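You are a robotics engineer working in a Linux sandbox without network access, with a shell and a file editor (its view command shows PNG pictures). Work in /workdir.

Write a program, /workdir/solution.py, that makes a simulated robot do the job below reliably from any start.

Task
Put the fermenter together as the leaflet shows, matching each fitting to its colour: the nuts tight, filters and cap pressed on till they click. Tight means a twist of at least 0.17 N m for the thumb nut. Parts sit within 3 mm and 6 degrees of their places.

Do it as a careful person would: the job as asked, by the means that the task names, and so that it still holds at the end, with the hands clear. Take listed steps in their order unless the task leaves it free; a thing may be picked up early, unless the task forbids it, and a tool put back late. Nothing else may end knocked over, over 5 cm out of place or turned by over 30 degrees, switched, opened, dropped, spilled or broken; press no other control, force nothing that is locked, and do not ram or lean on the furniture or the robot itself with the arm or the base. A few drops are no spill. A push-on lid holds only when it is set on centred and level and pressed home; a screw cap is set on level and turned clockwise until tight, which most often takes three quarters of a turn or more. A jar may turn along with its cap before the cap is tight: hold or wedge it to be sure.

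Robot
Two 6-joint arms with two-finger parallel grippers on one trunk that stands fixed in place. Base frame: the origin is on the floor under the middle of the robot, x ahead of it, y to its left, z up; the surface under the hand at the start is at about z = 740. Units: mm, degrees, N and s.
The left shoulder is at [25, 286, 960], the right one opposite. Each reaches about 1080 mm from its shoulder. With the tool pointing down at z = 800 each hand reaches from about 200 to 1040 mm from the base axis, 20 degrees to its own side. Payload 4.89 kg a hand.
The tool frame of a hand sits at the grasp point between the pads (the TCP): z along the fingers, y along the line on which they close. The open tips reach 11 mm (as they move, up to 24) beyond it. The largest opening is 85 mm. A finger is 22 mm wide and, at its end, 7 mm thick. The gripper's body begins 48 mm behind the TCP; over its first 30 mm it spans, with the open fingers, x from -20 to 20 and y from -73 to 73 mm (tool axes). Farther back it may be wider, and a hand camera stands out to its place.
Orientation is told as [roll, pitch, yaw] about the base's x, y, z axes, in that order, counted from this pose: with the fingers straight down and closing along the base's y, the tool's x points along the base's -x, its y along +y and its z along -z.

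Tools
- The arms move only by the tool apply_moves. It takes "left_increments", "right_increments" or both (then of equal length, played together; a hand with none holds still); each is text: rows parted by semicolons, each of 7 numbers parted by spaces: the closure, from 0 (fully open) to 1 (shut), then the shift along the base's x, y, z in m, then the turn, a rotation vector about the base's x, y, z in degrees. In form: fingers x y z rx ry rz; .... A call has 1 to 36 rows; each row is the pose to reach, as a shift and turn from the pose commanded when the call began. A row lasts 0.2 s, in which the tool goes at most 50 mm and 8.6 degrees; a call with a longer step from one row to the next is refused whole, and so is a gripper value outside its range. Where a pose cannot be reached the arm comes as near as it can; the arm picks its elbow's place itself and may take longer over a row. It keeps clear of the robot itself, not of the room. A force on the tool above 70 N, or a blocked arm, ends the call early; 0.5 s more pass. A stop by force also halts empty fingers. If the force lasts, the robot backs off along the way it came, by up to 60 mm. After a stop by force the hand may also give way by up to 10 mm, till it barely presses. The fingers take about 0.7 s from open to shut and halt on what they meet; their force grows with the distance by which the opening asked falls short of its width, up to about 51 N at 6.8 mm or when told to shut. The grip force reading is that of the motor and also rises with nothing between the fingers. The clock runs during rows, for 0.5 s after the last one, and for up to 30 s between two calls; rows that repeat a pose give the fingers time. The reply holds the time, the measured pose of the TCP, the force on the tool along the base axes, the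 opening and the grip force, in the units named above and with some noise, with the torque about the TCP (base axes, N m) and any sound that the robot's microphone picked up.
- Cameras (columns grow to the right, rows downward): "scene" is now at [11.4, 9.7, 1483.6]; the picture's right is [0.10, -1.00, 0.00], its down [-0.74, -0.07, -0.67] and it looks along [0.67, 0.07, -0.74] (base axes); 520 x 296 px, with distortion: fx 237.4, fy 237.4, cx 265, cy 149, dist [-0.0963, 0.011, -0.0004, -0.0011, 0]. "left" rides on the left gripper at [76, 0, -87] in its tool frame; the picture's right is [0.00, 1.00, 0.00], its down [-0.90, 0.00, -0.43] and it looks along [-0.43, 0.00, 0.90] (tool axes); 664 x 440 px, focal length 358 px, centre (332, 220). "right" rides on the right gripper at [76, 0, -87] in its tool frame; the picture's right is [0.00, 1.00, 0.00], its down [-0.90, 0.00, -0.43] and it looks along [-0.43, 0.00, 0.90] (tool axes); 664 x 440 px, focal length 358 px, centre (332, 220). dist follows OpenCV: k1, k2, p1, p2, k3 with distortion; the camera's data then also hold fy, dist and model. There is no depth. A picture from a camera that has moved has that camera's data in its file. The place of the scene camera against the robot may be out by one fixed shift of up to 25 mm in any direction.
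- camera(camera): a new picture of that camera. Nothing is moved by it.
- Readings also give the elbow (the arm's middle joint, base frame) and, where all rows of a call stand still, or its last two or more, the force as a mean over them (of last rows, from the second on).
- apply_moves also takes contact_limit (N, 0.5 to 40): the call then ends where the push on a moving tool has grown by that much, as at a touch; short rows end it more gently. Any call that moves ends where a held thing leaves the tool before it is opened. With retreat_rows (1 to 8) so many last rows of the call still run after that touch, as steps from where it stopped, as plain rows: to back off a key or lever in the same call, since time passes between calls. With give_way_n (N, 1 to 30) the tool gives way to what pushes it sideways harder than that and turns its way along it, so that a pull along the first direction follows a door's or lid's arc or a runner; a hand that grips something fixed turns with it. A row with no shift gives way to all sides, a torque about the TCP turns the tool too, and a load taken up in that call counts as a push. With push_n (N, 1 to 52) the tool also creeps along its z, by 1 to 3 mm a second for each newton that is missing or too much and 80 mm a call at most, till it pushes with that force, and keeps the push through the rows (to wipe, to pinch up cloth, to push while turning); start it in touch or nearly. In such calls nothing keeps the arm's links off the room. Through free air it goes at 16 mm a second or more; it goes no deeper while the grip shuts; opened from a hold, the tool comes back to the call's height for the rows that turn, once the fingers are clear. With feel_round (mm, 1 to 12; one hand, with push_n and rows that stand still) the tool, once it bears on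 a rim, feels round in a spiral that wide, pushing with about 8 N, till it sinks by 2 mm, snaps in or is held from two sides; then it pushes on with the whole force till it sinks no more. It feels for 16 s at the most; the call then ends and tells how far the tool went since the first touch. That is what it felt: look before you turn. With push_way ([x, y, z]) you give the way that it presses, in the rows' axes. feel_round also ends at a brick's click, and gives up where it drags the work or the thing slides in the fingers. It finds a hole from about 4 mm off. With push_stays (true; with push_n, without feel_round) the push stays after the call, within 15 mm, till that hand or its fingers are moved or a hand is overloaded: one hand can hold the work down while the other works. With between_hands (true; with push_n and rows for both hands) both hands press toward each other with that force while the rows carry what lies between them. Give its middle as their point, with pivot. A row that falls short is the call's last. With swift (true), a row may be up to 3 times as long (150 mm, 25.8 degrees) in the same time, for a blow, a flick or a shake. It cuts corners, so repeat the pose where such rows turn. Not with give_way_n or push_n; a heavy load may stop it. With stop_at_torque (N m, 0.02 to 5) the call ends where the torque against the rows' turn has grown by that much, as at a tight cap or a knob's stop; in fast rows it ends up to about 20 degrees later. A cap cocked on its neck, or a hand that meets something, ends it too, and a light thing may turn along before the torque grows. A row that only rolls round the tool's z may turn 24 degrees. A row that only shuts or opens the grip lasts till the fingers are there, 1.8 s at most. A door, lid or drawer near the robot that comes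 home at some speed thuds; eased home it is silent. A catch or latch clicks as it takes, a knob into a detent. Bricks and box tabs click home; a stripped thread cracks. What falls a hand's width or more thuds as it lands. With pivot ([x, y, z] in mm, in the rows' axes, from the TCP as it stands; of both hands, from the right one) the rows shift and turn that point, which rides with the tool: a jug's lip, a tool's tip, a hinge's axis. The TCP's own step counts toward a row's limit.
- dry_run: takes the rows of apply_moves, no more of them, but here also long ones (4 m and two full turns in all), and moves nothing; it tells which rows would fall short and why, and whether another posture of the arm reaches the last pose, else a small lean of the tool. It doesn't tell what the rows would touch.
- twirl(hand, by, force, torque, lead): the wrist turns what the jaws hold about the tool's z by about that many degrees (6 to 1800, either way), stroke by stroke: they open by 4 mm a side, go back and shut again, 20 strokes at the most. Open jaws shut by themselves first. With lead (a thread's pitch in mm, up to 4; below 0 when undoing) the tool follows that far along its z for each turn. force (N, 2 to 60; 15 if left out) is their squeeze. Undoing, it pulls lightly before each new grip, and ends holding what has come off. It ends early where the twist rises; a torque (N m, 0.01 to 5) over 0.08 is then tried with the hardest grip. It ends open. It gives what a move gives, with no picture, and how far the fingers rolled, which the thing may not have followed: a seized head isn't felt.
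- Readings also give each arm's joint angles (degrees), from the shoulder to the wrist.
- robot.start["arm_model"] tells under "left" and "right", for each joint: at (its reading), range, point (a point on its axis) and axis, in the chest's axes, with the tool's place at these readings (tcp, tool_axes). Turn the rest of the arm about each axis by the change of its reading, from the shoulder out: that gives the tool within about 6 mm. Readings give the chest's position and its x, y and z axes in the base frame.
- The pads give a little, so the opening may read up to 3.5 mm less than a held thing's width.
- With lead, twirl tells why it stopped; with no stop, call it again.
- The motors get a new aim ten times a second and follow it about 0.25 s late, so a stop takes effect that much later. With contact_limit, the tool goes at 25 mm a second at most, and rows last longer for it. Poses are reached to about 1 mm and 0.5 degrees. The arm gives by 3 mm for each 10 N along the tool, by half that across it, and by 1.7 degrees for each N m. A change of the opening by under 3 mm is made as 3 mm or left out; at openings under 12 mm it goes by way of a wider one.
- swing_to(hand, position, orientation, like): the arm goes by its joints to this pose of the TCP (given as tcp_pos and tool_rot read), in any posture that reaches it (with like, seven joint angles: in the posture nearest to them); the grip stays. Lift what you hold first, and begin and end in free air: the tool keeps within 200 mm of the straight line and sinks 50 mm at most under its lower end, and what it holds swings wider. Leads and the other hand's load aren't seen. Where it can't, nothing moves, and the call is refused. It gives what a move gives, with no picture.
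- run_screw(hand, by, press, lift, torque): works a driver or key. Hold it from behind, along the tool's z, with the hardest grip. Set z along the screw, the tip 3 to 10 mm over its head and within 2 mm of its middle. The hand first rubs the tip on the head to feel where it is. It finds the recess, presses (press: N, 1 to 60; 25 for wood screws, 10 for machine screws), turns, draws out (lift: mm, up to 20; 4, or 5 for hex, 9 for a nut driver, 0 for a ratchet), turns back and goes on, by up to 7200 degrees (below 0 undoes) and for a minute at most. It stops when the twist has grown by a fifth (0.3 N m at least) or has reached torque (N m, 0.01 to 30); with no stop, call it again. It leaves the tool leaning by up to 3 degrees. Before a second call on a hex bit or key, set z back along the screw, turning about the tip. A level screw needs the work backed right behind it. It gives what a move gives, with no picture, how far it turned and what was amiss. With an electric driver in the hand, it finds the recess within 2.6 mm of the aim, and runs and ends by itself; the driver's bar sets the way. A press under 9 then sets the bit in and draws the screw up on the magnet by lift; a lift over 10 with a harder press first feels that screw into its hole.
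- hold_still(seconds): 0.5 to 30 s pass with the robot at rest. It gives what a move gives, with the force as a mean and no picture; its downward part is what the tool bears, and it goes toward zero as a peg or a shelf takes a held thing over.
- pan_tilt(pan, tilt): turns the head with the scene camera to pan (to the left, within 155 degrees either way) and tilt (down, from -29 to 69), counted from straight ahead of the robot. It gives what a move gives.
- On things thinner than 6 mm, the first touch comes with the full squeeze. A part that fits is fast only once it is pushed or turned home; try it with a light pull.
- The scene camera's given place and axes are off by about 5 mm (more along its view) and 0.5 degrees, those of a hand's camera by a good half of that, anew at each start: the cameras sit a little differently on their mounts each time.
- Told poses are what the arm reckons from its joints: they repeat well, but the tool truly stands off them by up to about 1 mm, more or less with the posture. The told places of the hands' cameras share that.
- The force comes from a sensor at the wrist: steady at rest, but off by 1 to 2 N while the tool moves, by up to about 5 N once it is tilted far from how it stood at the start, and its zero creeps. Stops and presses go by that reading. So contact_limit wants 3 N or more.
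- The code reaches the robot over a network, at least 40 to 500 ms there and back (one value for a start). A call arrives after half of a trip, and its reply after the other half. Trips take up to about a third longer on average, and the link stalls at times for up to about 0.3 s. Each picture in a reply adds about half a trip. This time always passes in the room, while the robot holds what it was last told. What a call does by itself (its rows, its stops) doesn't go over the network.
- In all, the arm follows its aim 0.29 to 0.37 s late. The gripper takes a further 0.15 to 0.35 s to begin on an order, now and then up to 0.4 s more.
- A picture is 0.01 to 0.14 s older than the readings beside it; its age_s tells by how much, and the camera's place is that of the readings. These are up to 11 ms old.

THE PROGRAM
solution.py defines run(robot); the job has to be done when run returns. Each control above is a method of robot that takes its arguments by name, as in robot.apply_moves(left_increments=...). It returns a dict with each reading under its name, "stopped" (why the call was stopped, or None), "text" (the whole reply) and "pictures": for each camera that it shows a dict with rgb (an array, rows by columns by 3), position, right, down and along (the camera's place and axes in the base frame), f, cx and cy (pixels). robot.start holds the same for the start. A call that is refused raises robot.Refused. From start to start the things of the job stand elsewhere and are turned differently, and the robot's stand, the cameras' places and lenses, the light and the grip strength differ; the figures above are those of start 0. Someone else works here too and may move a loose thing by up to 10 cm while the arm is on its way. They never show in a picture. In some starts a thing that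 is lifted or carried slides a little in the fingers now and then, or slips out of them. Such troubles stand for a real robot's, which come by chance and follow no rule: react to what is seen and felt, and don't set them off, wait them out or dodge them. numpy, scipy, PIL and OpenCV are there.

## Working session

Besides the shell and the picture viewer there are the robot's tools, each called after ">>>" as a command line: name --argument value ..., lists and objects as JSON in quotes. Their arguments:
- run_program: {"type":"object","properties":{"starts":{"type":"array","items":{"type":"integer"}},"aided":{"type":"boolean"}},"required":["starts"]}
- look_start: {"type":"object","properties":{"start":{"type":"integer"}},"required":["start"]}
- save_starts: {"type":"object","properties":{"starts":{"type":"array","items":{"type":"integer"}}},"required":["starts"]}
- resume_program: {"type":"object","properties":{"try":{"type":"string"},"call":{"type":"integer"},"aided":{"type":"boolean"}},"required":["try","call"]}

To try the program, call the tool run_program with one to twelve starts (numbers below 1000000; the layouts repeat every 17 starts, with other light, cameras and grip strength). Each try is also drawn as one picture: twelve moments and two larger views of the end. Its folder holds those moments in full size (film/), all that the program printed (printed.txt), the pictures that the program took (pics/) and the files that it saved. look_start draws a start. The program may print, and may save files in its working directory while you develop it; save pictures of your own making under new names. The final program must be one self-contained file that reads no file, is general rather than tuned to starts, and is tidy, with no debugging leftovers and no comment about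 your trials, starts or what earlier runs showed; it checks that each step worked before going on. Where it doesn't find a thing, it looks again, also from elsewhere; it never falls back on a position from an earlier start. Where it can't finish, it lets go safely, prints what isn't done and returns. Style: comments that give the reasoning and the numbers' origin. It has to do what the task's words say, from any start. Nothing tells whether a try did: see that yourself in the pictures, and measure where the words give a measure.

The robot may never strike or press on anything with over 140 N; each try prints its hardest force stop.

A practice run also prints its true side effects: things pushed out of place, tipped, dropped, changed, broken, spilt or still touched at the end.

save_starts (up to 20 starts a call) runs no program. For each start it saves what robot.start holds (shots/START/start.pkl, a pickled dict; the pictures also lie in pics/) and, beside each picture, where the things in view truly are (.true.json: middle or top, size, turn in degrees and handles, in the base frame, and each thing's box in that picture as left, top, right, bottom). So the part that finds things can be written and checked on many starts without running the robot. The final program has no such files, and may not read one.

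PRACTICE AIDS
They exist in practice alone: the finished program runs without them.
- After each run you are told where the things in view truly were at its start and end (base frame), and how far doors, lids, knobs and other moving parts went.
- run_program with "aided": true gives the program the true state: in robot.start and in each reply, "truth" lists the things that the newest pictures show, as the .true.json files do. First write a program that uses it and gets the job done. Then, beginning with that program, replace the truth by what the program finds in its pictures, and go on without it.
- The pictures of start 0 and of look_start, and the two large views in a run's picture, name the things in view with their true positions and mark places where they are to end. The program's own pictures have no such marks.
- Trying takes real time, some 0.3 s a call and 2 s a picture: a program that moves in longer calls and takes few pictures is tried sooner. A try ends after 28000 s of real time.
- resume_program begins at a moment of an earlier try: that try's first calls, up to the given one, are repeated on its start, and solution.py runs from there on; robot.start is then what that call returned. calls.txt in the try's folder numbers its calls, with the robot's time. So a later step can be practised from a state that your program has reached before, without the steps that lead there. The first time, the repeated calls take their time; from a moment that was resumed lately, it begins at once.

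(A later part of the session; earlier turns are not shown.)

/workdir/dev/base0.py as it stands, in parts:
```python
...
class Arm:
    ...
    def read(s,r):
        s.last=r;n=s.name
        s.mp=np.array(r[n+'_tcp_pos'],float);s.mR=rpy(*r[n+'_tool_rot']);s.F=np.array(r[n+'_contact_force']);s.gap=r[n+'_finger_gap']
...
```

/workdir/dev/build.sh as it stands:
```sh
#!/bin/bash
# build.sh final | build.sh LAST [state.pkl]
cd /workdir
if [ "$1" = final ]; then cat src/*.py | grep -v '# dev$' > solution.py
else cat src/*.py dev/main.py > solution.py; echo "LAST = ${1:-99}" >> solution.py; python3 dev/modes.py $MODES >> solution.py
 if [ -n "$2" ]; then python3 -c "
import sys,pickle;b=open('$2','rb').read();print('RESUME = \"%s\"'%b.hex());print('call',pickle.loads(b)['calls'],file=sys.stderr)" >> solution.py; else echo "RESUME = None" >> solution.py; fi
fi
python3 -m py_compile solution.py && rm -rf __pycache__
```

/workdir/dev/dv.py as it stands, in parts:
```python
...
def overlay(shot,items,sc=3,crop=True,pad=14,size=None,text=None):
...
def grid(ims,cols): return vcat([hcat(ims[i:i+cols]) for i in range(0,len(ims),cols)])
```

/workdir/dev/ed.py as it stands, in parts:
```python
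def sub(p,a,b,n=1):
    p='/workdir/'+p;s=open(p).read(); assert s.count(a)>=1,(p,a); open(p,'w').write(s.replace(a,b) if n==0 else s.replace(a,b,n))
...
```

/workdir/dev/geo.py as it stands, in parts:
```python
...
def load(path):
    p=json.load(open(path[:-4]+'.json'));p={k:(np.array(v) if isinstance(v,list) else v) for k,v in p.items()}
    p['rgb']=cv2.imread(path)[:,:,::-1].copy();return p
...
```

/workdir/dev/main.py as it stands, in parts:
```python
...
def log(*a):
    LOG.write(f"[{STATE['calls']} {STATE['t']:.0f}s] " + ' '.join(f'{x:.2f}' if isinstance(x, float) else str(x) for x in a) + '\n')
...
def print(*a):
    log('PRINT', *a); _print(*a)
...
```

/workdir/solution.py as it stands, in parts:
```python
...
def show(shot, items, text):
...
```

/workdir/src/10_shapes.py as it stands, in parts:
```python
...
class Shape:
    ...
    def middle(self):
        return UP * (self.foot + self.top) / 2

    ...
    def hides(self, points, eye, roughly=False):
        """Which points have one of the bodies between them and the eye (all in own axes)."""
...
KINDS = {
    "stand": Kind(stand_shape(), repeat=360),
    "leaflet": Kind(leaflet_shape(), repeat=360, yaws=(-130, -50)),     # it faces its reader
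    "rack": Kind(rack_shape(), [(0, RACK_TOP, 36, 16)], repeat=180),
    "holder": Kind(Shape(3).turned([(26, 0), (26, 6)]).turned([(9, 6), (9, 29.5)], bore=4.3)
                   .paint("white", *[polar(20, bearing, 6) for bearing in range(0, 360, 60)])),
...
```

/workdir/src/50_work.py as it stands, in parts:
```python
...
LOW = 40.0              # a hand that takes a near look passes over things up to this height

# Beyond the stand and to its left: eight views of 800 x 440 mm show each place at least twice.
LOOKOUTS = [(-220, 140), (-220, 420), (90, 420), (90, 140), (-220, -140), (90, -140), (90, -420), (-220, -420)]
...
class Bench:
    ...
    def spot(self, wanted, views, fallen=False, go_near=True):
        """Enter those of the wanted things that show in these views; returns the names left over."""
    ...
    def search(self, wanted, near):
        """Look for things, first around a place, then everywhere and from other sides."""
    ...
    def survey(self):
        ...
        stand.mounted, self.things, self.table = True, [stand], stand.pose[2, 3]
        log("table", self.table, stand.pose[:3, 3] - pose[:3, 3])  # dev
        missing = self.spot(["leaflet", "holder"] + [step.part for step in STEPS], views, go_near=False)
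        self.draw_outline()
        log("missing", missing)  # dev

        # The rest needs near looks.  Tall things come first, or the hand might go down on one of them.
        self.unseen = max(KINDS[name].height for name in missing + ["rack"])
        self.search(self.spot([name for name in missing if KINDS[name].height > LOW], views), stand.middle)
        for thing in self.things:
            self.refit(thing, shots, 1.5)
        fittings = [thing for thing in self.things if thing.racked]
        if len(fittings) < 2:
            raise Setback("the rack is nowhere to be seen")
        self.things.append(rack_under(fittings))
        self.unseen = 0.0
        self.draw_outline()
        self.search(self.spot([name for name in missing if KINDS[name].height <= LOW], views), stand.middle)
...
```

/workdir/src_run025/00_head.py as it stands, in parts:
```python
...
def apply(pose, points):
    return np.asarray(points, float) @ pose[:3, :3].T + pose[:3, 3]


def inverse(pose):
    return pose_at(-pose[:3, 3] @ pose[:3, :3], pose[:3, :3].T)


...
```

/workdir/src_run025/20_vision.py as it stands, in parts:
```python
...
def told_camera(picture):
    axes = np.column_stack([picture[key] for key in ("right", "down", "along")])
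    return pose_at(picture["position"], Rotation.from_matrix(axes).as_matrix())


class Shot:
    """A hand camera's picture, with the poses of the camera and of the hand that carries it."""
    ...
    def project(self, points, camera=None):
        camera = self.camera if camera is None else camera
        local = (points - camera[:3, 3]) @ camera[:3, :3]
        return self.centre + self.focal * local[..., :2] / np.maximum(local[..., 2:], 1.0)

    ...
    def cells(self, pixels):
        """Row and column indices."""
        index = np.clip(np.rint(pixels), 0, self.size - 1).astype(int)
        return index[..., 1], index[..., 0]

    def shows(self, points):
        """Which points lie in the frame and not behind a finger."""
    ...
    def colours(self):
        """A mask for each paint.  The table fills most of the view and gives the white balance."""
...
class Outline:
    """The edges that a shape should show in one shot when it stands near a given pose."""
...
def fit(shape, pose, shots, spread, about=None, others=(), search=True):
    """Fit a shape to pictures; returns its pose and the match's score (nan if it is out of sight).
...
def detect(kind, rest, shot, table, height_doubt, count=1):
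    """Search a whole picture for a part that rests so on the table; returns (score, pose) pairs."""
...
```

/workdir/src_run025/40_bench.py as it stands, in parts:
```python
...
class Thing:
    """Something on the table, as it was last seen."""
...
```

>>> run_program --starts '[2015,1037,1038,1041,1044,1047,1048,1049,1050,1051,1052,1053]' --aided true

```text
start 2015: the program ran to its end; ended at 128 s after 40 calls; force stops 0; side effects: none; picture: runs/027_start2015/film.png
truly, at the start (base frame, mm): fermenter stand middle [684.0, 406.0, 803.0], turned -68.0 degrees; glass vessel middle [667.0, 597.0, 782.0], turned -78.0 degrees; baffle cage middle [656.0, 820.0, 777.0], turned -10.0 degrees; stirrer middle [651.0, 217.0, 749.0], turned 29.0 degrees; gasket middle [445.0, 494.0, 737.0], turned 17.0 degrees; head plate middle [408.0, 769.0, 748.0], turned 127.0 degrees; exhaust cooler middle [738.0, 225.0, 863.0], turned -78.0 degrees; acidity probe middle [747.0, 182.0, 822.0], turned -78.0 degrees; sampling pipe middle [756.0, 139.0, 824.0], turned -78.0 degrees; temperature probe middle [765.0, 96.0, 821.0], turned -78.0 degrees; oxygen probe middle [775.0, 53.0, 822.0], turned -78.0 degrees; air pipe middle [784.0, 10.0, 814.0], turned -78.0 degrees; stirrer motor middle [501.0, -116.0, 775.0], turned -69.0 degrees; thumb nut middle [514.0, 149.0, 741.0], turned -84.0 degrees; thumb nut middle [479.0, 221.0, 741.0], turned 122.0 degrees; thumb nut middle [614.0, 84.0, 741.0], turned -98.0 degrees
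truly, at the end (base frame, mm): fermenter stand middle [684.0, 406.0, 803.0], turned -68.0 degrees; stirrer middle [651.0, 217.0, 749.0], turned 29.0 degrees; gasket middle [445.0, 494.0, 737.0], turned 17.0 degrees; exhaust cooler middle [738.0, 225.0, 863.0], turned -78.0 degrees; acidity probe middle [747.0, 182.0, 822.0], turned -78.0 degrees; sampling pipe middle [756.0, 139.0, 824.0], turned -78.0 degrees; temperature probe middle [765.0, 96.0, 821.0], turned -78.0 degrees; oxygen probe middle [775.0, 53.0, 822.0], turned -78.0 degrees; air pipe middle [784.0, 10.0, 814.0], turned -78.0 degrees; stirrer motor middle [501.0, -116.0, 775.0], turned -69.0 degrees; thumb nut middle [514.0, 149.0, 741.0], turned -84.0 degrees; thumb nut middle [479.0, 221.0, 741.0], turned 122.0 degrees; thumb nut middle [614.0, 84.0, 741.0], turned -98.0 degrees; thumb nut middle [434.0, 389.0, 741.0], turned -139.0 degrees; air filter middle [875.0, 115.0, 743.0], turned -82.0 degrees; exhaust filter middle [570.0, 3.0, 743.0], turned 123.0 degrees
END

start 1037: the program ran to its end; ended at 126 s after 39 calls; force stops 0; side effects: none; picture: runs/027_start1037/film.png
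truly, at the start (base frame, mm): fermenter stand middle [724.0, 82.0, 810.0], turned -94.0 degrees; glass vessel middle [822.0, 243.0, 789.0], turned -9.0 degrees; baffle cage middle [822.0, 465.0, 784.0], turned -174.0 degrees; stirrer middle [867.0, 43.0, 757.0], turned -18.0 degrees; gasket middle [627.0, 306.0, 744.0], turned -16.0 degrees; head plate middle [628.0, 491.0, 755.0], turned -153.0 degrees; exhaust cooler middle [773.0, -123.0, 870.0], turned -75.0 degrees; acidity probe middle [784.0, -166.0, 829.0], turned -75.0 degrees; sampling pipe middle [795.0, -208.0, 831.0], turned -75.0 degrees; temperature probe middle [806.0, -251.0, 828.0], turned -75.0 degrees; oxygen probe middle [818.0, -294.0, 829.0], turned -75.0 degrees; air pipe middle [829.0, -336.0, 821.0], turned -75.0 degrees; stirrer motor middle [597.0, -126.0, 782.0], turned -173.0 degrees; thumb nut middle [525.0, -50.0, 748.0], turned 64.0 degrees; thumb nut middle [539.0, -181.0, 748.0], turned -165.0 degrees; thumb nut middle [688.0, -268.0, 748.0], turned 60.0 degrees
truly, at the end (base frame, mm): fermenter stand middle [724.0, 82.0, 810.0], turned -94.0 degrees; glass vessel middle [822.0, 243.0, 789.0], turned -9.0 degrees; baffle cage middle [822.0, 465.0, 784.0], turned -174.0 degrees; stirrer middle [867.0, 43.0, 757.0], turned -18.0 degrees; gasket middle [627.0, 306.0, 744.0], turned -16.0 degrees; head plate middle [628.0, 491.0, 755.0], turned -153.0 degrees; exhaust cooler middle [773.0, -123.0, 870.0], turned -75.0 degrees; acidity probe middle [784.0, -166.0, 829.0], turned -75.0 degrees; sampling pipe middle [795.0, -208.0, 831.0], turned -75.0 degrees; temperature probe middle [806.0, -251.0, 828.0], turned -75.0 degrees; oxygen probe middle [818.0, -294.0, 829.0],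 turned -75.0 degrees; air pipe middle [829.0, -336.0, 821.0], turned -75.0 degrees; stirrer motor middle [597.0, -126.0, 782.0], turned -173.0 degrees; thumb nut middle [525.0, -50.0, 748.0], turned 64.0 degrees; thumb nut middle [539.0, -181.0, 748.0], turned -165.0 degrees; thumb nut middle [688.0, -268.0, 748.0], turned 60.0 degrees
END

start 1038: the program ran to its end; ended at 141 s after 42 calls; force stops 0; side effects: none; picture: runs/027_start1038/film.png
truly, at the start (base frame, mm): fermenter stand middle [724.0, 47.0, 813.0], turned -101.0 degrees; glass vessel middle [752.0, 214.0, 792.0], turned -102.0 degrees; baffle cage middle [930.0, 315.0, 787.0], turned -6.0 degrees; stirrer middle [509.0, 152.0, 760.0], turned 113.0 degrees; gasket middle [582.0, 276.0, 747.0], turned 138.0 degrees; head plate middle [716.0, 458.0, 758.0], turned 103.0 degrees; exhaust cooler middle [736.0, -95.0, 873.0], turned -93.0 degrees; acidity probe middle [734.0, -139.0, 832.0], turned -93.0 degrees; sampling pipe middle [732.0, -183.0, 834.0], turned -93.0 degrees; temperature probe middle [730.0, -227.0, 831.0], turned -93.0 degrees; oxygen probe middle [728.0, -270.0, 832.0], turned -93.0 degrees; air pipe middle [725.0, -314.0, 824.0], turned -93.0 degrees; stirrer motor middle [461.0, -446.0, 785.0], turned -171.0 degrees; thumb nut middle [608.0, -252.0, 751.0], turned 31.0 degrees; thumb nut middle [532.0, -131.0, 751.0], turned 144.0 degrees; thumb nut middle [461.0, -148.0, 751.0], turned 52.0 degrees
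truly, at the end (base frame, mm): fermenter stand middle [724.0, 47.0, 813.0], turned -101.0 degrees; glass vessel middle [752.0, 214.0, 792.0], turned -102.0 degrees; baffle cage middle [930.0, 315.0, 787.0], turned -6.0 degrees; stirrer middle [509.0, 152.0, 760.0], turned 113.0 degrees; gasket middle [582.0, 276.0, 747.0], turned 138.0 degrees; head plate middle [716.0, 458.0, 758.0], turned 103.0 degrees; exhaust cooler middle [736.0, -95.0, 873.0], turned -93.0 degrees; acidity probe middle [734.0, -139.0, 832.0], turned -93.0 degrees; sampling pipe middle [732.0, -183.0, 834.0], turned -93.0 degrees; temperature probe middle [730.0, -227.0, 831.0], turned -93.0 degrees; oxygen probe middle [728.0, -270.0, 832.0], turned -93.0 degrees; air pipe middle [725.0, -314.0, 824.0], turned -93.0 degrees; stirrer motor middle [461.0, -446.0, 785.0], turned -171.0 degrees; thumb nut middle [608.0, -252.0, 751.0], turned 31.0 degrees; thumb nut middle [532.0, -131.0, 751.0], turned 144.0 degrees; thumb nut middle [461.0, -148.0, 751.0], turned 52.0 degrees
END

start 1041: the program ran to its end; ended at 289 s after 89 calls; force stops 0; side effects: none; picture: runs/027_start1041/film.png
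truly, at the start (base frame, mm): fermenter stand middle [745.0, 257.0, 811.0], turned -76.0 degrees; glass vessel middle [808.0, 452.0, 790.0], turned -74.0 degrees; baffle cage middle [746.0, 582.0, 785.0], turned -109.0 degrees; stirrer middle [607.0, 88.0, 757.0], turned 112.0 degrees; gasket middle [584.0, 401.0, 745.0], turned -79.0 degrees; head plate middle [542.0, 563.0, 756.0], turned -95.0 degrees; exhaust cooler middle [866.0, 63.0, 871.0], turned -89.0 degrees; acidity probe middle [867.0, 19.0, 830.0], turned -89.0 degrees; sampling pipe middle [868.0, -25.0, 832.0], turned -89.0 degrees; temperature probe middle [868.0, -69.0, 829.0], turned -89.0 degrees; oxygen probe middle [869.0, -113.0, 830.0], turned -89.0 degrees; air pipe middle [870.0, -157.0, 822.0], turned -89.0 degrees; stirrer motor middle [771.0, -184.0, 783.0], turned -62.0 degrees; thumb nut middle [624.0, 251.0, 749.0], turned -178.0 degrees; thumb nut middle [718.0, -211.0, 749.0], turned 136.0 degrees; thumb nut middle [554.0, 261.0, 749.0], turned 44.0 degrees
truly, at the end (base frame, mm): fermenter stand middle [745.0, 257.0, 811.0], turned -76.0 degrees; glass vessel middle [808.0, 452.0, 790.0], turned -74.0 degrees; baffle cage middle [746.0, 582.0, 785.0], turned -109.0 degrees; stirrer middle [607.0, 88.0, 757.0], turned 112.0 degrees; gasket middle [584.0, 401.0, 745.0], turned -79.0 degrees; head plate middle [542.0, 563.0, 756.0], turned -95.0 degrees; exhaust cooler middle [866.0, 63.0, 871.0], turned -89.0 degrees; acidity probe middle [867.0, 19.0, 830.0], turned -89.0 degrees; sampling pipe middle [868.0, -25.0, 832.0], turned -89.0 degrees; temperature probe middle [868.0, -69.0, 829.0], turned -89.0 degrees; oxygen probe middle [869.0, -113.0, 830.0], turned -89.0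 degrees; air pipe middle [870.0, -157.0, 822.0], turned -89.0 degrees; stirrer motor middle [771.0, -184.0, 783.0], turned -62.0 degrees; thumb nut middle [624.0, 251.0, 749.0], turned -178.0 degrees; thumb nut middle [718.0, -211.0, 749.0], turned 136.0 degrees; thumb nut middle [554.0, 261.0, 749.0], turned 44.0 degrees
END

start 1044: the program ran to its end; ended at 138 s after 42 calls; force stops 0; side effects: none; picture: runs/027_start1044/film.png
truly, at the start (base frame, mm): fermenter stand middle [831.0, -63.0, 811.0], turned 77.0 degrees; glass vessel middle [879.0, 165.0, 790.0], turned -77.0 degrees; baffle cage middle [1007.0, 362.0, 785.0], turned 110.0 degrees; stirrer middle [681.0, 184.0, 757.0], turned -159.0 degrees; gasket middle [706.0, 195.0, 745.0], turned -81.0 degrees; head plate middle [738.0, 387.0, 756.0], turned -8.0 degrees; exhaust cooler middle [817.0, -211.0, 871.0], turned -97.0 degrees; acidity probe middle [812.0, -255.0, 830.0], turned -97.0 degrees; sampling pipe middle [807.0, -299.0, 832.0], turned -97.0 degrees; temperature probe middle [802.0, -343.0, 829.0], turned -97.0 degrees; oxygen probe middle [797.0, -386.0, 830.0], turned -97.0 degrees; air pipe middle [792.0, -430.0, 822.0], turned -97.0 degrees; stirrer motor middle [635.0, -366.0, 783.0], turned -93.0 degrees; thumb nut middle [608.0, -192.0, 749.0], turned -80.0 degrees; thumb nut middle [483.0, -368.0, 749.0], turned 173.0 degrees; thumb nut middle [680.0, 26.0, 749.0], turned -168.0 degrees
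truly, at the end (base frame, mm): fermenter stand middle [831.0, -63.0, 811.0], turned 77.0 degrees; glass vessel middle [879.0, 165.0, 790.0], turned -77.0 degrees; baffle cage middle [1007.0, 362.0, 785.0], turned 110.0 degrees; stirrer middle [681.0, 184.0, 757.0], turned -159.0 degrees; gasket middle [706.0, 195.0, 745.0], turned -81.0 degrees; head plate middle [738.0, 387.0, 756.0], turned -8.0 degrees; exhaust cooler middle [817.0, -211.0, 871.0], turned -97.0 degrees; acidity probe middle [812.0, -255.0, 830.0], turned -97.0 degrees; sampling pipe middle [807.0, -299.0, 832.0], turned -97.0 degrees; temperature probe middle [802.0, -343.0, 829.0], turned -97.0 degrees; oxygen probe middle [797.0, -386.0, 830.0], turned -97.0 degrees; air pipe middle [792.0, -430.0, 822.0], turned -97.0 degrees; stirrer motor middle [635.0, -366.0, 783.0], turned -93.0 degrees; thumb nut middle [608.0, -192.0, 749.0], turned -80.0 degrees; thumb nut middle [483.0, -368.0, 749.0], turned 173.0 degrees; thumb nut middle [680.0, 26.0, 749.0], turned -168.0 degrees
END

start 1047: the program ran to its end; ended at 116 s after 38 calls; force stops 0; side effects: none; picture: runs/027_start1047/film.png
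truly, at the start (base frame, mm): fermenter stand middle [647.0, -576.0, 818.0], turned -26.0 degrees; glass vessel middle [788.0, -431.0, 796.0], turned 37.0 degrees; baffle cage middle [936.0, -363.0, 791.0], turned -120.0 degrees; stirrer middle [708.0, -299.0, 764.0], turned 148.0 degrees; gasket middle [608.0, -342.0, 751.0], turned 135.0 degrees; head plate middle [840.0, -200.0, 762.0], turned -117.0 degrees; exhaust cooler middle [553.0, -718.0, 877.0], turned -128.0 degrees; acidity probe middle [526.0, -753.0, 837.0], turned -128.0 degrees; sampling pipe middle [499.0, -787.0, 838.0], turned -128.0 degrees; temperature probe middle [472.0, -822.0, 836.0], turned -128.0 degrees; oxygen probe middle [445.0, -857.0, 837.0], turned -128.0 degrees; air pipe middle [418.0, -892.0, 828.0], turned -128.0 degrees; stirrer motor middle [443.0, -703.0, 789.0], turned 156.0 degrees; thumb nut middle [332.0, -547.0, 756.0], turned 33.0 degrees; thumb nut middle [457.0, -476.0, 756.0], turned 39.0 degrees; thumb nut middle [483.0, -440.0, 756.0], turned 145.0 degrees
truly, at the end (base frame, mm): fermenter stand middle [647.0, -576.0, 818.0], turned -26.0 degrees; glass vessel middle [788.0, -431.0, 796.0], turned 37.0 degrees; baffle cage middle [936.0, -363.0, 791.0], turned -120.0 degrees; stirrer middle [708.0, -299.0, 764.0], turned 148.0 degrees; gasket middle [608.0, -342.0, 751.0], turned 135.0 degrees; head plate middle [840.0, -200.0, 762.0], turned -117.0 degrees; exhaust cooler middle [553.0, -718.0, 877.0], turned -128.0 degrees; acidity probe middle [526.0, -753.0, 837.0], turned -128.0 degrees; sampling pipe middle [499.0, -787.0, 838.0], turned -128.0 degrees; temperature probe middle [472.0, -822.0, 836.0], turned -128.0 degrees; oxygen probe middle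 [445.0, -857.0, 837.0], turned -128.0 degrees; stirrer motor middle [443.0, -703.0, 789.0], turned 156.0 degrees; thumb nut middle [332.0, -547.0, 756.0], turned 33.0 degrees; thumb nut middle [457.0, -476.0, 756.0], turned 39.0 degrees; thumb nut middle [483.0, -440.0, 756.0], turned 145.0 degrees; thumb nut middle [217.0, -726.0, 756.0], turned 5.0 degrees
END

start 1048: the program ran to its end; ended at 144 s after 41 calls; force stops 0; side effects: none; picture: runs/027_start1048/film.png
truly, at the start (base frame, mm): fermenter stand middle [672.0, 367.0, 813.0], turned 27.0 degrees; glass vessel middle [641.0, 577.0, 792.0], turned -89.0 degrees; baffle cage middle [580.0, 745.0, 787.0], turned 116.0 degrees; stirrer middle [548.0, -36.0, 759.0], turned 159.0 degrees; gasket middle [469.0, 545.0, 747.0], turned -2.0 degrees; head plate middle [399.0, 731.0, 758.0], turned 38.0 degrees; exhaust cooler middle [722.0, 188.0, 873.0], turned -81.0 degrees; acidity probe middle [729.0, 144.0, 832.0], turned -81.0 degrees; sampling pipe middle [736.0, 101.0, 834.0], turned -81.0 degrees; temperature probe middle [743.0, 57.0, 831.0], turned -81.0 degrees; oxygen probe middle [750.0, 14.0, 832.0], turned -81.0 degrees; air pipe middle [758.0, -30.0, 824.0], turned -81.0 degrees; stirrer motor middle [785.0, 240.0, 785.0], turned -172.0 degrees; thumb nut middle [505.0, 297.0, 751.0], turned 136.0 degrees; thumb nut middle [630.0, 203.0, 751.0], turned 17.0 degrees; thumb nut middle [456.0, 251.0, 751.0], turned 169.0 degrees
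truly, at the end (base frame, mm): fermenter stand middle [672.0, 367.0, 813.0], turned 27.0 degrees; glass vessel middle [641.0, 577.0, 792.0], turned -89.0 degrees; stirrer middle [548.0, -36.0, 759.0], turned 159.0 degrees; gasket middle [469.0, 545.0, 747.0], turned -2.0 degrees; exhaust cooler middle [722.0, 188.0, 873.0], turned -81.0 degrees; acidity probe middle [729.0, 144.0, 832.0], turned -81.0 degrees; sampling pipe middle [736.0, 101.0, 834.0], turned -81.0 degrees; temperature probe middle [743.0, 57.0, 831.0], turned -81.0 degrees; oxygen probe middle [750.0, 14.0, 832.0], turned -81.0 degrees; air pipe middle [758.0, -30.0, 824.0], turned -81.0 degrees; stirrer motor middle [785.0, 240.0, 785.0], turned -172.0 degrees; thumb nut middle [505.0, 297.0, 751.0], turned 136.0 degrees; thumb nut middle [630.0, 203.0, 751.0], turned 17.0 degrees; thumb nut middle [456.0, 251.0, 751.0], turned 169.0 degrees; thumb nut middle [403.0, 394.0, 751.0], turned 54.0 degrees; air filter middle [669.0, 63.0, 753.0], turned -63.0 degrees
END

start 1049: the program ran to its end; ended at 129 s after 41 calls; force stops 0; side effects: none; picture: runs/027_start1049/film.png
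truly, at the start (base frame, mm): fermenter stand middle [617.0, 190.0, 815.0], turned -87.0 degrees; glass vessel middle [615.0, 376.0, 794.0], turned -179.0 degrees; baffle cage middle [674.0, 593.0, 789.0], turned 82.0 degrees; stirrer middle [501.0, -155.0, 762.0], turned -27.0 degrees; gasket middle [439.0, 242.0, 749.0], turned 174.0 degrees; head plate middle [496.0, 634.0, 760.0], turned 60.0 degrees; exhaust cooler middle [764.0, 5.0, 875.0], turned -88.0 degrees; acidity probe middle [766.0, -39.0, 835.0], turned -88.0 degrees; sampling pipe middle [767.0, -83.0, 836.0], turned -88.0 degrees; temperature probe middle [769.0, -127.0, 834.0], turned -88.0 degrees; oxygen probe middle [770.0, -171.0, 835.0], turned -88.0 degrees; air pipe middle [772.0, -215.0, 826.0], turned -88.0 degrees; stirrer motor middle [521.0, -51.0, 787.0], turned 159.0 degrees; thumb nut middle [476.0, 113.0, 753.0], turned 99.0 degrees; thumb nut middle [548.0, -272.0, 753.0], turned 103.0 degrees; thumb nut middle [611.0, -109.0, 753.0], turned -171.0 degrees
truly, at the end (base frame, mm): fermenter stand middle [617.0, 190.0, 815.0], turned -87.0 degrees; glass vessel middle [615.0, 376.0, 794.0], turned -179.0 degrees; stirrer middle [501.0, -155.0, 762.0], turned -27.0 degrees; gasket middle [439.0, 242.0, 749.0], turned 174.0 degrees; exhaust cooler middle [764.0, 5.0, 875.0], turned -88.0 degrees; acidity probe middle [766.0, -39.0, 835.0], turned -88.0 degrees; sampling pipe middle [767.0, -83.0, 836.0], turned -88.0 degrees; temperature probe middle [769.0, -127.0, 834.0], turned -88.0 degrees; oxygen probe middle [770.0, -171.0, 835.0], turned -88.0 degrees; air pipe middle [772.0, -215.0, 826.0], turned -88.0 degrees; stirrer motor middle [521.0, -51.0, 787.0], turned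 159.0 degrees; thumb nut middle [476.0, 113.0, 753.0], turned 99.0 degrees; thumb nut middle [548.0, -272.0, 753.0], turned 103.0 degrees; thumb nut middle [611.0, -109.0, 753.0], turned -171.0 degrees; thumb nut middle [415.0, -180.0, 753.0], turned 120.0 degrees; air filter middle [746.0, 157.0, 755.0], turned 161.0 degrees
END

start 1050: the program ran to its end; ended at 129 s after 39 calls; force stops 0; side effects: none; picture: runs/027_start1050/film.png
truly, at the start (base frame, mm): fermenter stand middle [779.0, 124.0, 801.0], turned 4.0 degrees; glass vessel middle [780.0, 381.0, 780.0], turned 25.0 degrees; baffle cage middle [782.0, 539.0, 775.0], turned -11.0 degrees; stirrer middle [553.0, 25.0, 748.0], turned 29.0 degrees; gasket middle [611.0, 382.0, 735.0], turned 178.0 degrees; head plate middle [580.0, 639.0, 746.0], turned 98.0 degrees; exhaust cooler middle [758.0, -18.0, 861.0], turned -83.0 degrees; acidity probe middle [764.0, -61.0, 821.0], turned -83.0 degrees; sampling pipe middle [769.0, -105.0, 822.0], turned -83.0 degrees; temperature probe middle [774.0, -149.0, 820.0], turned -83.0 degrees; oxygen probe middle [779.0, -193.0, 821.0], turned -83.0 degrees; air pipe middle [785.0, -236.0, 812.0], turned -83.0 degrees; stirrer motor middle [864.0, -261.0, 773.0], turned -120.0 degrees; thumb nut middle [514.0, -63.0, 739.0], turned 95.0 degrees; thumb nut middle [540.0, 222.0, 739.0], turned 162.0 degrees; thumb nut middle [638.0, 160.0, 739.0], turned -11.0 degrees
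truly, at the end (base frame, mm): fermenter stand middle [779.0, 124.0, 801.0], turned 4.0 degrees; glass vessel middle [780.0, 381.0, 780.0], turned 25.0 degrees; baffle cage middle [782.0, 539.0, 775.0], turned -11.0 degrees; stirrer middle [553.0, 25.0, 748.0], turned 29.0 degrees; gasket middle [611.0, 382.0, 735.0], turned 178.0 degrees; head plate middle [580.0, 639.0, 746.0], turned 98.0 degrees; exhaust cooler middle [758.0, -18.0, 861.0], turned -83.0 degrees; acidity probe middle [764.0, -61.0, 821.0], turned -83.0 degrees; sampling pipe middle [769.0, -105.0, 822.0], turned -83.0 degrees; temperature probe middle [774.0, -149.0, 820.0], turned -83.0 degrees; oxygen probe middle [779.0, -193.0, 821.0], turned -83.0 degrees; air pipe middle [785.0, -236.0, 812.0], turned -83.0 degrees; stirrer motor middle [864.0, -261.0, 773.0], turned -120.0 degrees; thumb nut middle [514.0, -63.0, 739.0], turned 95.0 degrees; thumb nut middle [540.0, 222.0, 739.0], turned 162.0 degrees; thumb nut middle [638.0, 160.0, 739.0], turned -11.0 degrees
END

start 1051: the program ran to its end; ended at 269 s after 81 calls; force stops 0; side effects: none; picture: runs/027_start1051/film.png
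truly, at the start (base frame, mm): fermenter stand middle [648.0, -48.0, 819.0], turned -99.0 degrees; glass vessel middle [861.0, 55.0, 798.0], turned -101.0 degrees; baffle cage middle [963.0, 300.0, 793.0], turned -56.0 degrees; stirrer middle [585.0, 120.0, 765.0], turned 55.0 degrees; gasket middle [623.0, 181.0, 753.0], turned -134.0 degrees; head plate middle [750.0, 410.0, 764.0], turned -2.0 degrees; exhaust cooler middle [824.0, -183.0, 879.0], turned -95.0 degrees; acidity probe middle [820.0, -227.0, 838.0], turned -95.0 degrees; sampling pipe middle [816.0, -270.0, 840.0], turned -95.0 degrees; temperature probe middle [812.0, -314.0, 837.0], turned -95.0 degrees; oxygen probe middle [807.0, -358.0, 838.0], turned -95.0 degrees; air pipe middle [803.0, -402.0, 830.0], turned -95.0 degrees; stirrer motor middle [540.0, -545.0, 791.0], turned -150.0 degrees; thumb nut middle [856.0, -76.0, 757.0], turned 28.0 degrees; thumb nut middle [542.0, -262.0, 757.0], turned 177.0 degrees; thumb nut middle [525.0, 11.0, 757.0], turned -22.0 degrees
truly, at the end (base frame, mm): fermenter stand middle [648.0, -48.0, 819.0], turned -99.0 degrees; glass vessel middle [861.0, 55.0, 798.0], turned -101.0 degrees; baffle cage middle [963.0, 300.0, 793.0], turned -56.0 degrees; stirrer middle [585.0, 120.0, 765.0], turned 55.0 degrees; gasket middle [623.0, 181.0, 753.0], turned -134.0 degrees; head plate middle [750.0, 410.0, 764.0], turned -2.0 degrees; exhaust cooler middle [824.0, -183.0, 879.0], turned -95.0 degrees; acidity probe middle [820.0, -227.0, 838.0], turned -95.0 degrees; sampling pipe middle [816.0, -270.0, 840.0], turned -95.0 degrees; temperature probe middle [812.0, -314.0, 837.0], turned -95.0 degrees; oxygen probe middle [807.0, -358.0, 838.0], turned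 -95.0 degrees; air pipe middle [803.0, -402.0, 830.0], turned -95.0 degrees; stirrer motor middle [540.0, -545.0, 791.0], turned -150.0 degrees; thumb nut middle [542.0, -262.0, 757.0], turned 177.0 degrees; thumb nut middle [525.0, 11.0, 757.0], turned -22.0 degrees; thumb nut middle [572.0, -348.0, 757.0], turned 180.0 degrees
END

start 1052: the program ran to its end; ended at 131 s after 40 calls; force stops 0; side effects: none; picture: runs/027_start1052/film.png
truly, at the start (base frame, mm): fermenter stand middle [684.0, -83.0, 802.0], turned -106.0 degrees; glass vessel middle [769.0, 98.0, 781.0], turned -92.0 degrees; baffle cage middle [850.0, 310.0, 776.0], turned 154.0 degrees; stirrer middle [496.0, -189.0, 748.0], turned -4.0 degrees; gasket middle [526.0, 2.0, 736.0], turned 80.0 degrees; head plate middle [589.0, 250.0, 747.0], turned 126.0 degrees; exhaust cooler middle [716.0, -230.0, 862.0], turned -104.0 degrees; acidity probe middle [705.0, -273.0, 821.0], turned -104.0 degrees; sampling pipe middle [695.0, -315.0, 823.0], turned -104.0 degrees; temperature probe middle [685.0, -358.0, 820.0], turned -104.0 degrees; oxygen probe middle [674.0, -401.0, 821.0], turned -104.0 degrees; air pipe middle [664.0, -444.0, 813.0], turned -104.0 degrees; stirrer motor middle [705.0, -550.0, 774.0], turned 179.0 degrees; thumb nut middle [588.0, 87.0, 740.0], turned 6.0 degrees; thumb nut middle [577.0, -342.0, 740.0], turned -166.0 degrees; thumb nut middle [488.0, -336.0, 740.0], turned -112.0 degrees
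truly, at the end (base frame, mm): fermenter stand middle [684.0, -83.0, 802.0], turned -106.0 degrees; glass vessel middle [769.0, 98.0, 781.0], turned -92.0 degrees; baffle cage middle [850.0, 310.0, 776.0], turned 154.0 degrees; stirrer middle [496.0, -189.0, 748.0], turned -4.0 degrees; gasket middle [526.0, 2.0, 736.0], turned 80.0 degrees; head plate middle [589.0, 250.0, 747.0], turned 126.0 degrees; exhaust cooler middle [716.0, -230.0, 862.0], turned -104.0 degrees; acidity probe middle [705.0, -273.0, 821.0], turned -104.0 degrees; sampling pipe middle [695.0, -315.0, 823.0], turned -104.0 degrees; temperature probe middle [685.0, -358.0, 820.0], turned -104.0 degrees; oxygen probe middle [674.0, -401.0, 821.0], turned -104.0 degrees; air pipe middle [664.0, -444.0, 813.0], turned -104.0 degrees; stirrer motor middle [705.0, -550.0, 774.0], turned 179.0 degrees; thumb nut middle [588.0, 87.0, 740.0], turned 6.0 degrees; thumb nut middle [577.0, -342.0, 740.0], turned -166.0 degrees; thumb nut middle [488.0, -336.0, 740.0], turned -112.0 degrees
END

start 1053: the program ran to its end; ended at 141 s after 43 calls; force stops 0; side effects: none; picture: runs/027_start1053/film.png
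truly, at the start (base frame, mm): fermenter stand middle [764.0, 230.0, 806.0], turned 14.0 degrees; glass vessel middle [748.0, 435.0, 785.0], turned 130.0 degrees; baffle cage middle [726.0, 623.0, 780.0], turned -69.0 degrees; stirrer middle [573.0, 265.0, 752.0], turned -179.0 degrees; gasket middle [529.0, 455.0, 740.0], turned -87.0 degrees; head plate middle [513.0, 634.0, 751.0], turned 33.0 degrees; exhaust cooler middle [811.0, 79.0, 866.0], turned -79.0 degrees; acidity probe middle [819.0, 36.0, 825.0], turned -79.0 degrees; sampling pipe middle [828.0, -7.0, 827.0], turned -79.0 degrees; temperature probe middle [836.0, -50.0, 824.0], turned -79.0 degrees; oxygen probe middle [844.0, -94.0, 825.0], turned -79.0 degrees; air pipe middle [852.0, -137.0, 817.0], turned -79.0 degrees; stirrer motor middle [733.0, -88.0, 778.0], turned -101.0 degrees; thumb nut middle [527.0, 147.0, 744.0], turned 4.0 degrees; thumb nut middle [658.0, -229.0, 744.0], turned 39.0 degrees; thumb nut middle [793.0, -159.0, 744.0], turned 176.0 degrees
truly, at the end (base frame, mm): fermenter stand middle [764.0, 230.0, 806.0], turned 14.0 degrees; glass vessel middle [748.0, 435.0, 785.0], turned 130.0 degrees; stirrer middle [573.0, 265.0, 752.0], turned -179.0 degrees; gasket middle [529.0, 455.0, 740.0], turned -87.0 degrees; head plate middle [513.0, 634.0, 751.0], turned 33.0 degrees; exhaust cooler middle [811.0, 79.0, 866.0], turned -79.0 degrees; acidity probe middle [819.0, 36.0, 825.0], turned -79.0 degrees; sampling pipe middle [828.0, -7.0, 827.0], turned -79.0 degrees; temperature probe middle [836.0, -50.0, 824.0], turned -79.0 degrees; oxygen probe middle [844.0, -94.0, 825.0], turned -79.0 degrees; air pipe middle [852.0, -137.0, 817.0], turned -79.0 degrees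; stirrer motor middle [733.0, -88.0, 778.0], turned -101.0 degrees; thumb nut middle [527.0, 147.0, 744.0], turned 4.0 degrees; thumb nut middle [658.0, -229.0, 744.0], turned 39.0 degrees; thumb nut middle [793.0, -159.0, 744.0], turned 176.0 degrees; thumb nut middle [883.0, 137.0, 744.0], turned 85.0 degrees
END
```

```bash
cd /workdir; python3 - <<'EOF'
import pickle,glob,re
for d in sorted(glob.glob('runs/027_*')):
    s=pickle.load(open(d+'/state00.pkl','rb'));print(d[-4:],len(s['things']),re.findall('missing (.*)',open(d+'/log.txt').read()))
EOF
for s in 1041 1051; do awk '/missing/{f=1} f' runs/027_start$s/log.txt | grep -v "refit" | cut -c1-150 | head -24; done
```

```text
1037 23 ["['stirrer', 'air filter', 'exhaust filter']"]
1038 23 ["['stirrer', 'air filter', 'exhaust filter']"]
1041 23 ["['stirrer', 'air filter', 'exhaust filter', 'acidity probe', 'sampling pipe']"]
1044 23 ["['stirrer', 'air filter', 'exhaust filter']"]
1047 23 ["['stirrer', 'air filter', 'exhaust filter']"]
1048 23 ["['stirrer', 'air filter', 'exhaust filter']"]
1049 23 ["['stirrer', 'air filter', 'exhaust filter']"]
1050 23 ["['stirrer', 'air filter', 'exhaust filter']"]
1051 23 ["['stirrer', 'air filter', 'exhaust filter', 'oxygen probe']"]
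1052 23 ["['stirrer', 'air filter', 'exhaust filter']"]
1053 23 ["['stirrer', 'air filter', 'exhaust filter']"]
2015 23 ["['stirrer', 'air filter', 'exhaust filter']"]
[27 62s] missing ['stirrer', 'air filter', 'exhaust filter', 'acidity probe', 'sampling pipe']
[27 62s] sighted sampling pipe 0.60 [867.2 -24.3 873.3]
[29 95s]   confirm [(0.77, 0), (0.77, 0)]
[31 100s]   confirm [(0.75, 0), (0.75, 0), (0.75, 0)]
[39 127s] sighted acidity probe 0.39 [617.5 330.4 878.3]
[41 132s]   confirm [(0.05, 0)]
[68 200s] sighted acidity probe 0.72 [866.2  19.2 878.3]
[71 208s]   confirm [(0.78, 0), (0.78, 0)]
[73 213s]   confirm [(0.71, 0), (0.71, 0), (0.71, 0)]
[73 213s] sighted stirrer 0.60 [605.9  87.8 757.8]
[76 245s]   confirm [(0.59, 90), (0.6, 90)]
[78 251s]   confirm [(0.58, 90), (0.58, 90), (0.58, 90)]
[78 251s]     ends 0.71 0.36
[78 251s] sighted air filter 0.65 [768.1 136.9 751.2]
[80 259s]   confirm [(0.69, 91), (0.69, 91), (0.4, 0), (0.37, 180)]
[82 264s]   confirm [(0.65, 91), (0.65, 91), (0.23, 0), (0.23, 180), (0.65, 90), (0.17, 0), (0.23, 180)]
[82 264s]     ends 0.65 0.48
[82 264s] sighted exhaust filter 0.69 [640.6 185.7 751.1]
[85 276s]   confirm [(0.58, 90), (0.58, 90), (0.34, 0), (0.36, 180), (0.25, 180)]
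[87 281s]   confirm [(0.62, 89), (0.62, 89), (0.29, 0), (0.32, 180), (0.18, 180), (0.64, 89), (0.29, 0), (0.32, 180)]
[87 281s]     ends 0.62 0.42
[87 281s] mode None
[89 289s] PRINT END
[26 58s] missing ['stirrer', 'air filter', 'exhaust filter', 'oxygen probe']
[60 181s] sighted oxygen probe 0.61 [ 807.3 -358.   884.1]
[63 189s]   confirm [(0.75, 0), (0.75, 0)]
[65 194s]   confirm [(0.68, 0), (0.68, 0), (0.69, 0)]
[65 194s] sighted stirrer 0.64 [586.7 118.8 763.6]
[68 225s]   confirm [(0.64, 90), (0.64, 90), (0.64, 90)]
[70 232s]   confirm [(0.64, 90), (0.65, 90), (0.65, 90), (0.66, 90)]
[70 232s]     ends 0.71 0.37
[70 232s] sighted air filter 0.69 [ 729.8 -250.   757.2]
[73 246s]   confirm [(0.61, 90), (0.61, 90), (0.33, 0), (0.27, 180), (0.2, 180)]
[75 251s]   confirm [(0.63, 90), (0.63, 90), (0.28, 0), (0.27, 180), (0.13, 180), (0.63, 90), (0.29, 0), (0.28, 180)]
[75 251s]     ends 0.63 0.41
[75 251s] sighted exhaust filter 0.61 [ 694.3 -454.5  757.3]
[77 257s]   confirm [(0.68, 90), (0.68, 90), (0.35, 0), (0.35, 0), (0.33, 180)]
[79 262s]   confirm [(0.7, 91), (0.7, 91), (0.27, 0), (0.25, 0), (0.27, 180), (0.7, 90), (0.27, 0), (0.13, 0), (0.28, 180), (0.15, 180)]
[79 262s]     ends 0.70 0.48
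[79 262s] mode None
[81 269s] PRINT END
```

```bash
cd /workdir/dev; cat > t46.py <<'EOF'
from dv import *
import dv
dv.log=lambda *a:None
ims=[]
for st,name in ((1041,'acidity probe'),(1051,'oxygen probe')):
  S=pickle.load(open(f'../runs/027_start{st}/state00.pkl','rb'));K=KINDS[name]
  pose=[p for n,p,m in S['things'] if n==name][0];th=Thing(name,pose)
  others=[Thing(n,p) for n,p,m in S['things'] if n not in (name,'rack')]
  fs=sorted(glob.glob(f'../runs/027_start{st}/pics/*.json'),key=lambda f:int(os.path.basename(f).split('_')[0]))[5:]
  for f in fs[:9]:
    p=json.load(open(f));p['rgb']=cv2.imread(f[:-4]+'png')[:,:,::-1];tm,m,_,_=S['arms']['right' in f];tool=told_camera(p)@inverse(tm);s=Shot(p,tool@m,tool,85);s.rgb=p['rgb']
    if not s.shows(th.middle[None])[0]: continue
    q,sc=fit(K.head,pose,[s],(3,3,1,0,0,0));v=Outline(K.head,q,s)
    hid=[o.name for o in others if o.kind.shape.hides(apply(inverse(o.pose),[th.middle]),apply(inverse(o.pose),s.camera[:3,3]),True)[0]]
    print(st,os.path.basename(f),s.camera[:3,3].round(),round(sc,2),round(v.share,2),[int(s.colours[c][s.cells(s.project(apply(q,x)))]) for x,c in v.spots],hid,[(round(a,2),b[:2,3].round()) for a,b in detect(K,K.rests['upright'],s,S['table'],1.0,2)])
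    ims.append(overlay(s,[(K.head,q)],size=300,pad=30,text=os.path.basename(f)))
cv2.imwrite('../v/a.png',grid(ims,4))
EOF
python3 t46.py
```

```text
Traceback (most recent call last):
  File "/workdir/dev/t46.py", line 17, in <module>
    cv2.imwrite('../v/a.png',grid(ims,4))
                             ~~~~^^^^^^^
  File "/workdir/dev/dv.py", line 27, in grid
    def grid(ims,cols): return vcat([hcat(ims[i:i+cols]) for i in range(0,len(ims),cols)])
                               ~~~~^^^^^^^^^^^^^^^^^^^^^^^^^^^^^^^^^^^^^^^^^^^^^^^^^^^^^^^
  File "/workdir/dev/geo.py", line 34, in vcat
    w=max(i.shape[1] for i in ims);return np.vstack([cv2.copyMakeBorder(i,0,2,0,w-i.shape[1],0) for i in ims])
ValueError: max() iterable argument is empty
```

View /workdir/v/a.png

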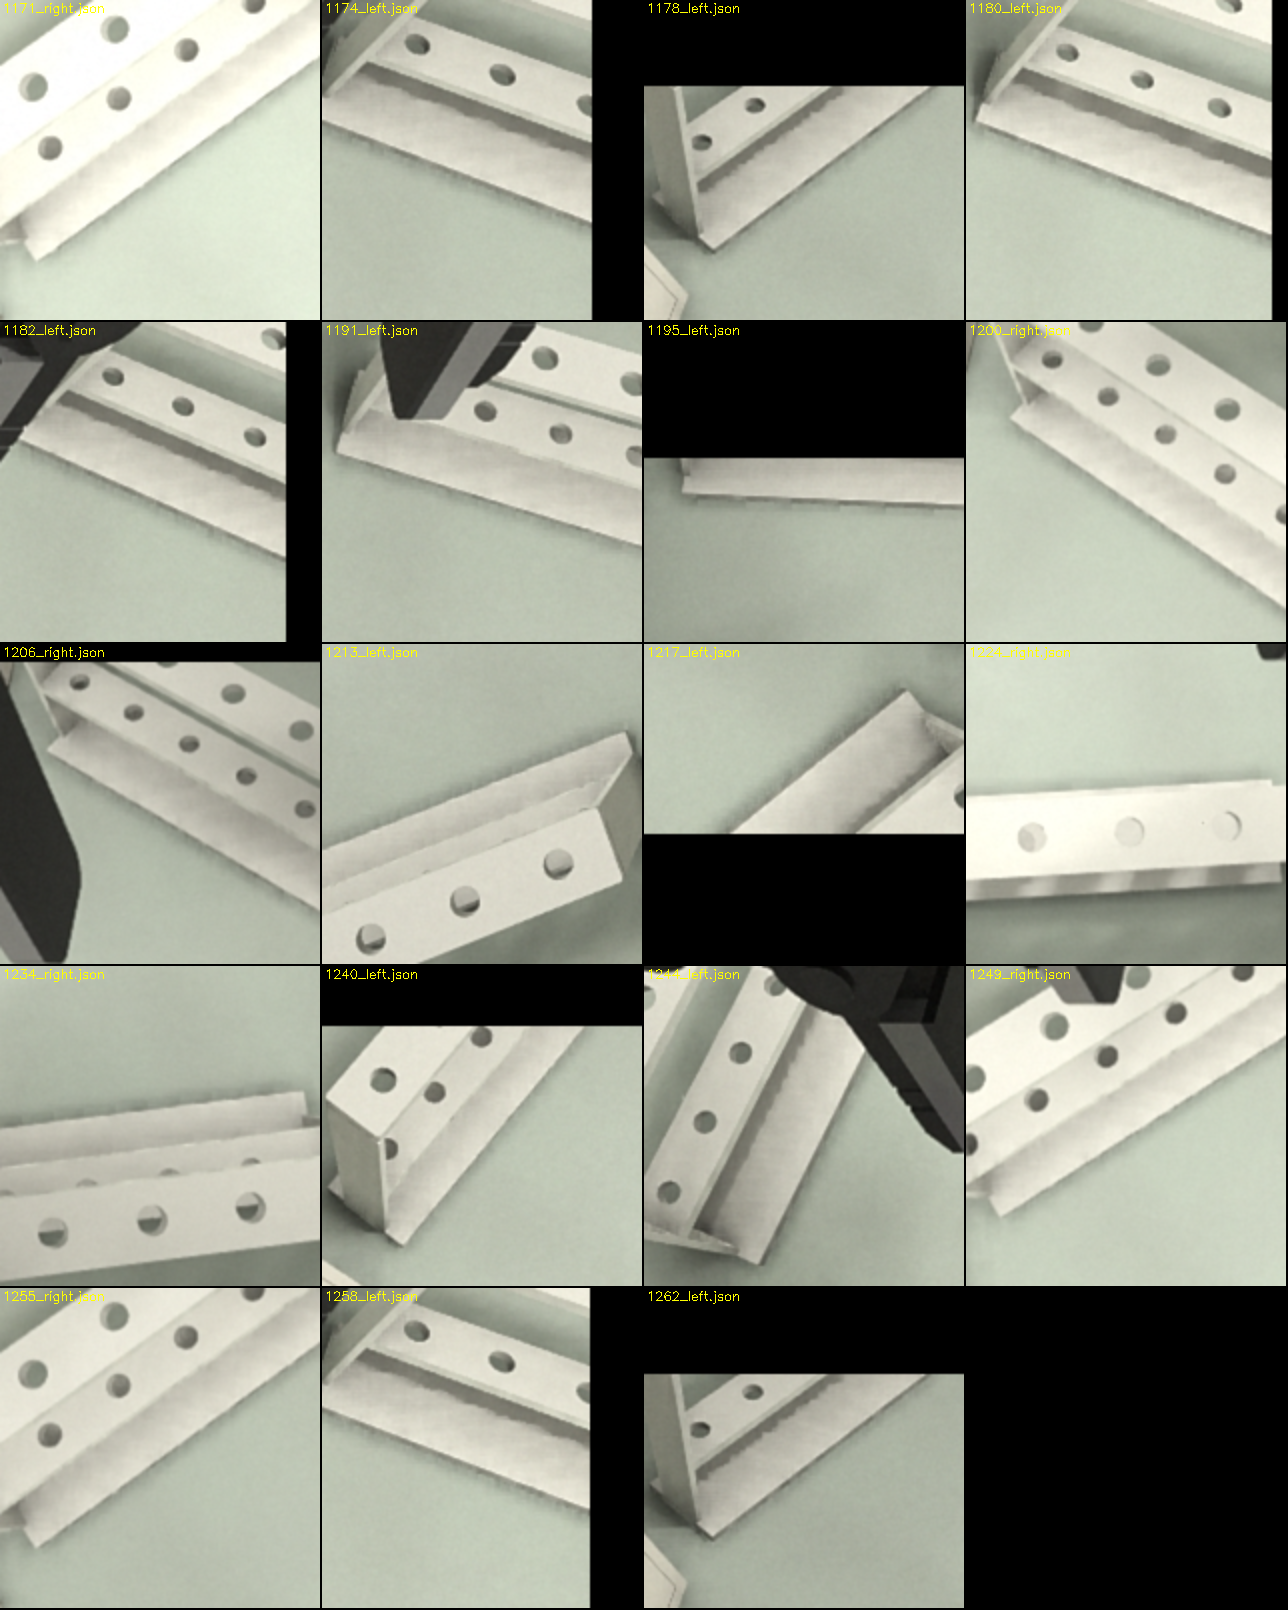

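```bash
cd /workdir/dev; cat > /tmp/e7.py <<'EOF'
from ed import *
sub('src/50_work.py','''        self.search(self.spot([name for name in missing if KINDS[name].height > LOW], views), stand.middle)
''','''        row = [thing.middle for thing in self.things if thing.racked] or [stand.middle]
        self.search(self.spot([name for name in missing if KINDS[name].height > LOW], views), np.mean(row, axis=0))
''')
sub('src/50_work.py','''eight views of 800 x 440 mm show each place at least twice.''','''eight overlapping views, each of 800 x 440 mm of the table.''')
EOF
PYTHONPATH=. python3 /tmp/e7.py; cd ..; dev/build.sh final; awk 'length>120{print FNR": "length}' solution.py; grep -c "log(\|show(" solution.py; sed -n '/    def survey/,/    def free_spots/p' solution.py
```

```text
0
    def survey(self):
        """Find the table's height and everything on it."""
        self.things, self.unseen = [], TALLEST
        for arm in self.arms:
            self.travel(arm, arm.home)
        for arm in self.arms:
            arm.calibrate()
        pose = self.find_stand()
        self.lookouts = [pose[:3, 3] + turn(heading(pose[:3, 3])) @ (ahead, across, 0) for ahead, across in LOOKOUTS]
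        views = [self.overview(place) for place in self.lookouts]
        shots = [shot for _, shot in views]

        # Seen from several places, the stand tells the table's height, and which are its wide rods.
        fits = [fit(KINDS["stand"].shape, pose @ pose_at(axes=turn(yaw)), shots, (3, 3, 5, 0, 0, 2))
                for yaw in (0, 90, 180, 270)]
        stand = Thing("stand", max(fits, key=lambda match: match[1])[0])
        stand.mounted, self.things, self.table = True, [stand], stand.pose[2, 3]
        missing = self.spot(["leaflet", "holder"] + [step.part for step in STEPS], views, go_near=False)
        self.draw_outline()

        # The rest needs near looks.  Tall things come first, or the hand might go down on one of them.
        self.unseen = max(KINDS[name].height for name in missing + ["rack"])
        row = [thing.middle for thing in self.things if thing.racked] or [stand.middle]
        self.search(self.spot([name for name in missing if KINDS[name].height > LOW], views), np.mean(row, axis=0))
        for thing in self.things:
            self.refit(thing, shots, 1.5)
        fittings = [thing for thing in self.things if thing.racked]
        if len(fittings) < 2:
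            raise Setback("the rack is nowhere to be seen")
        self.things.append(rack_under(fittings))
        self.unseen = 0.0
        self.draw_outline()
        self.search(self.spot([name for name in missing if KINDS[name].height <= LOW], views), stand.middle)
        self.draw_outline()

    def draw_outline(self):
        self.outline = cv2.convexHull(np.float32([thing.pose[:2, 3] for thing in self.things]))

    def free_spots(self, thing):
```

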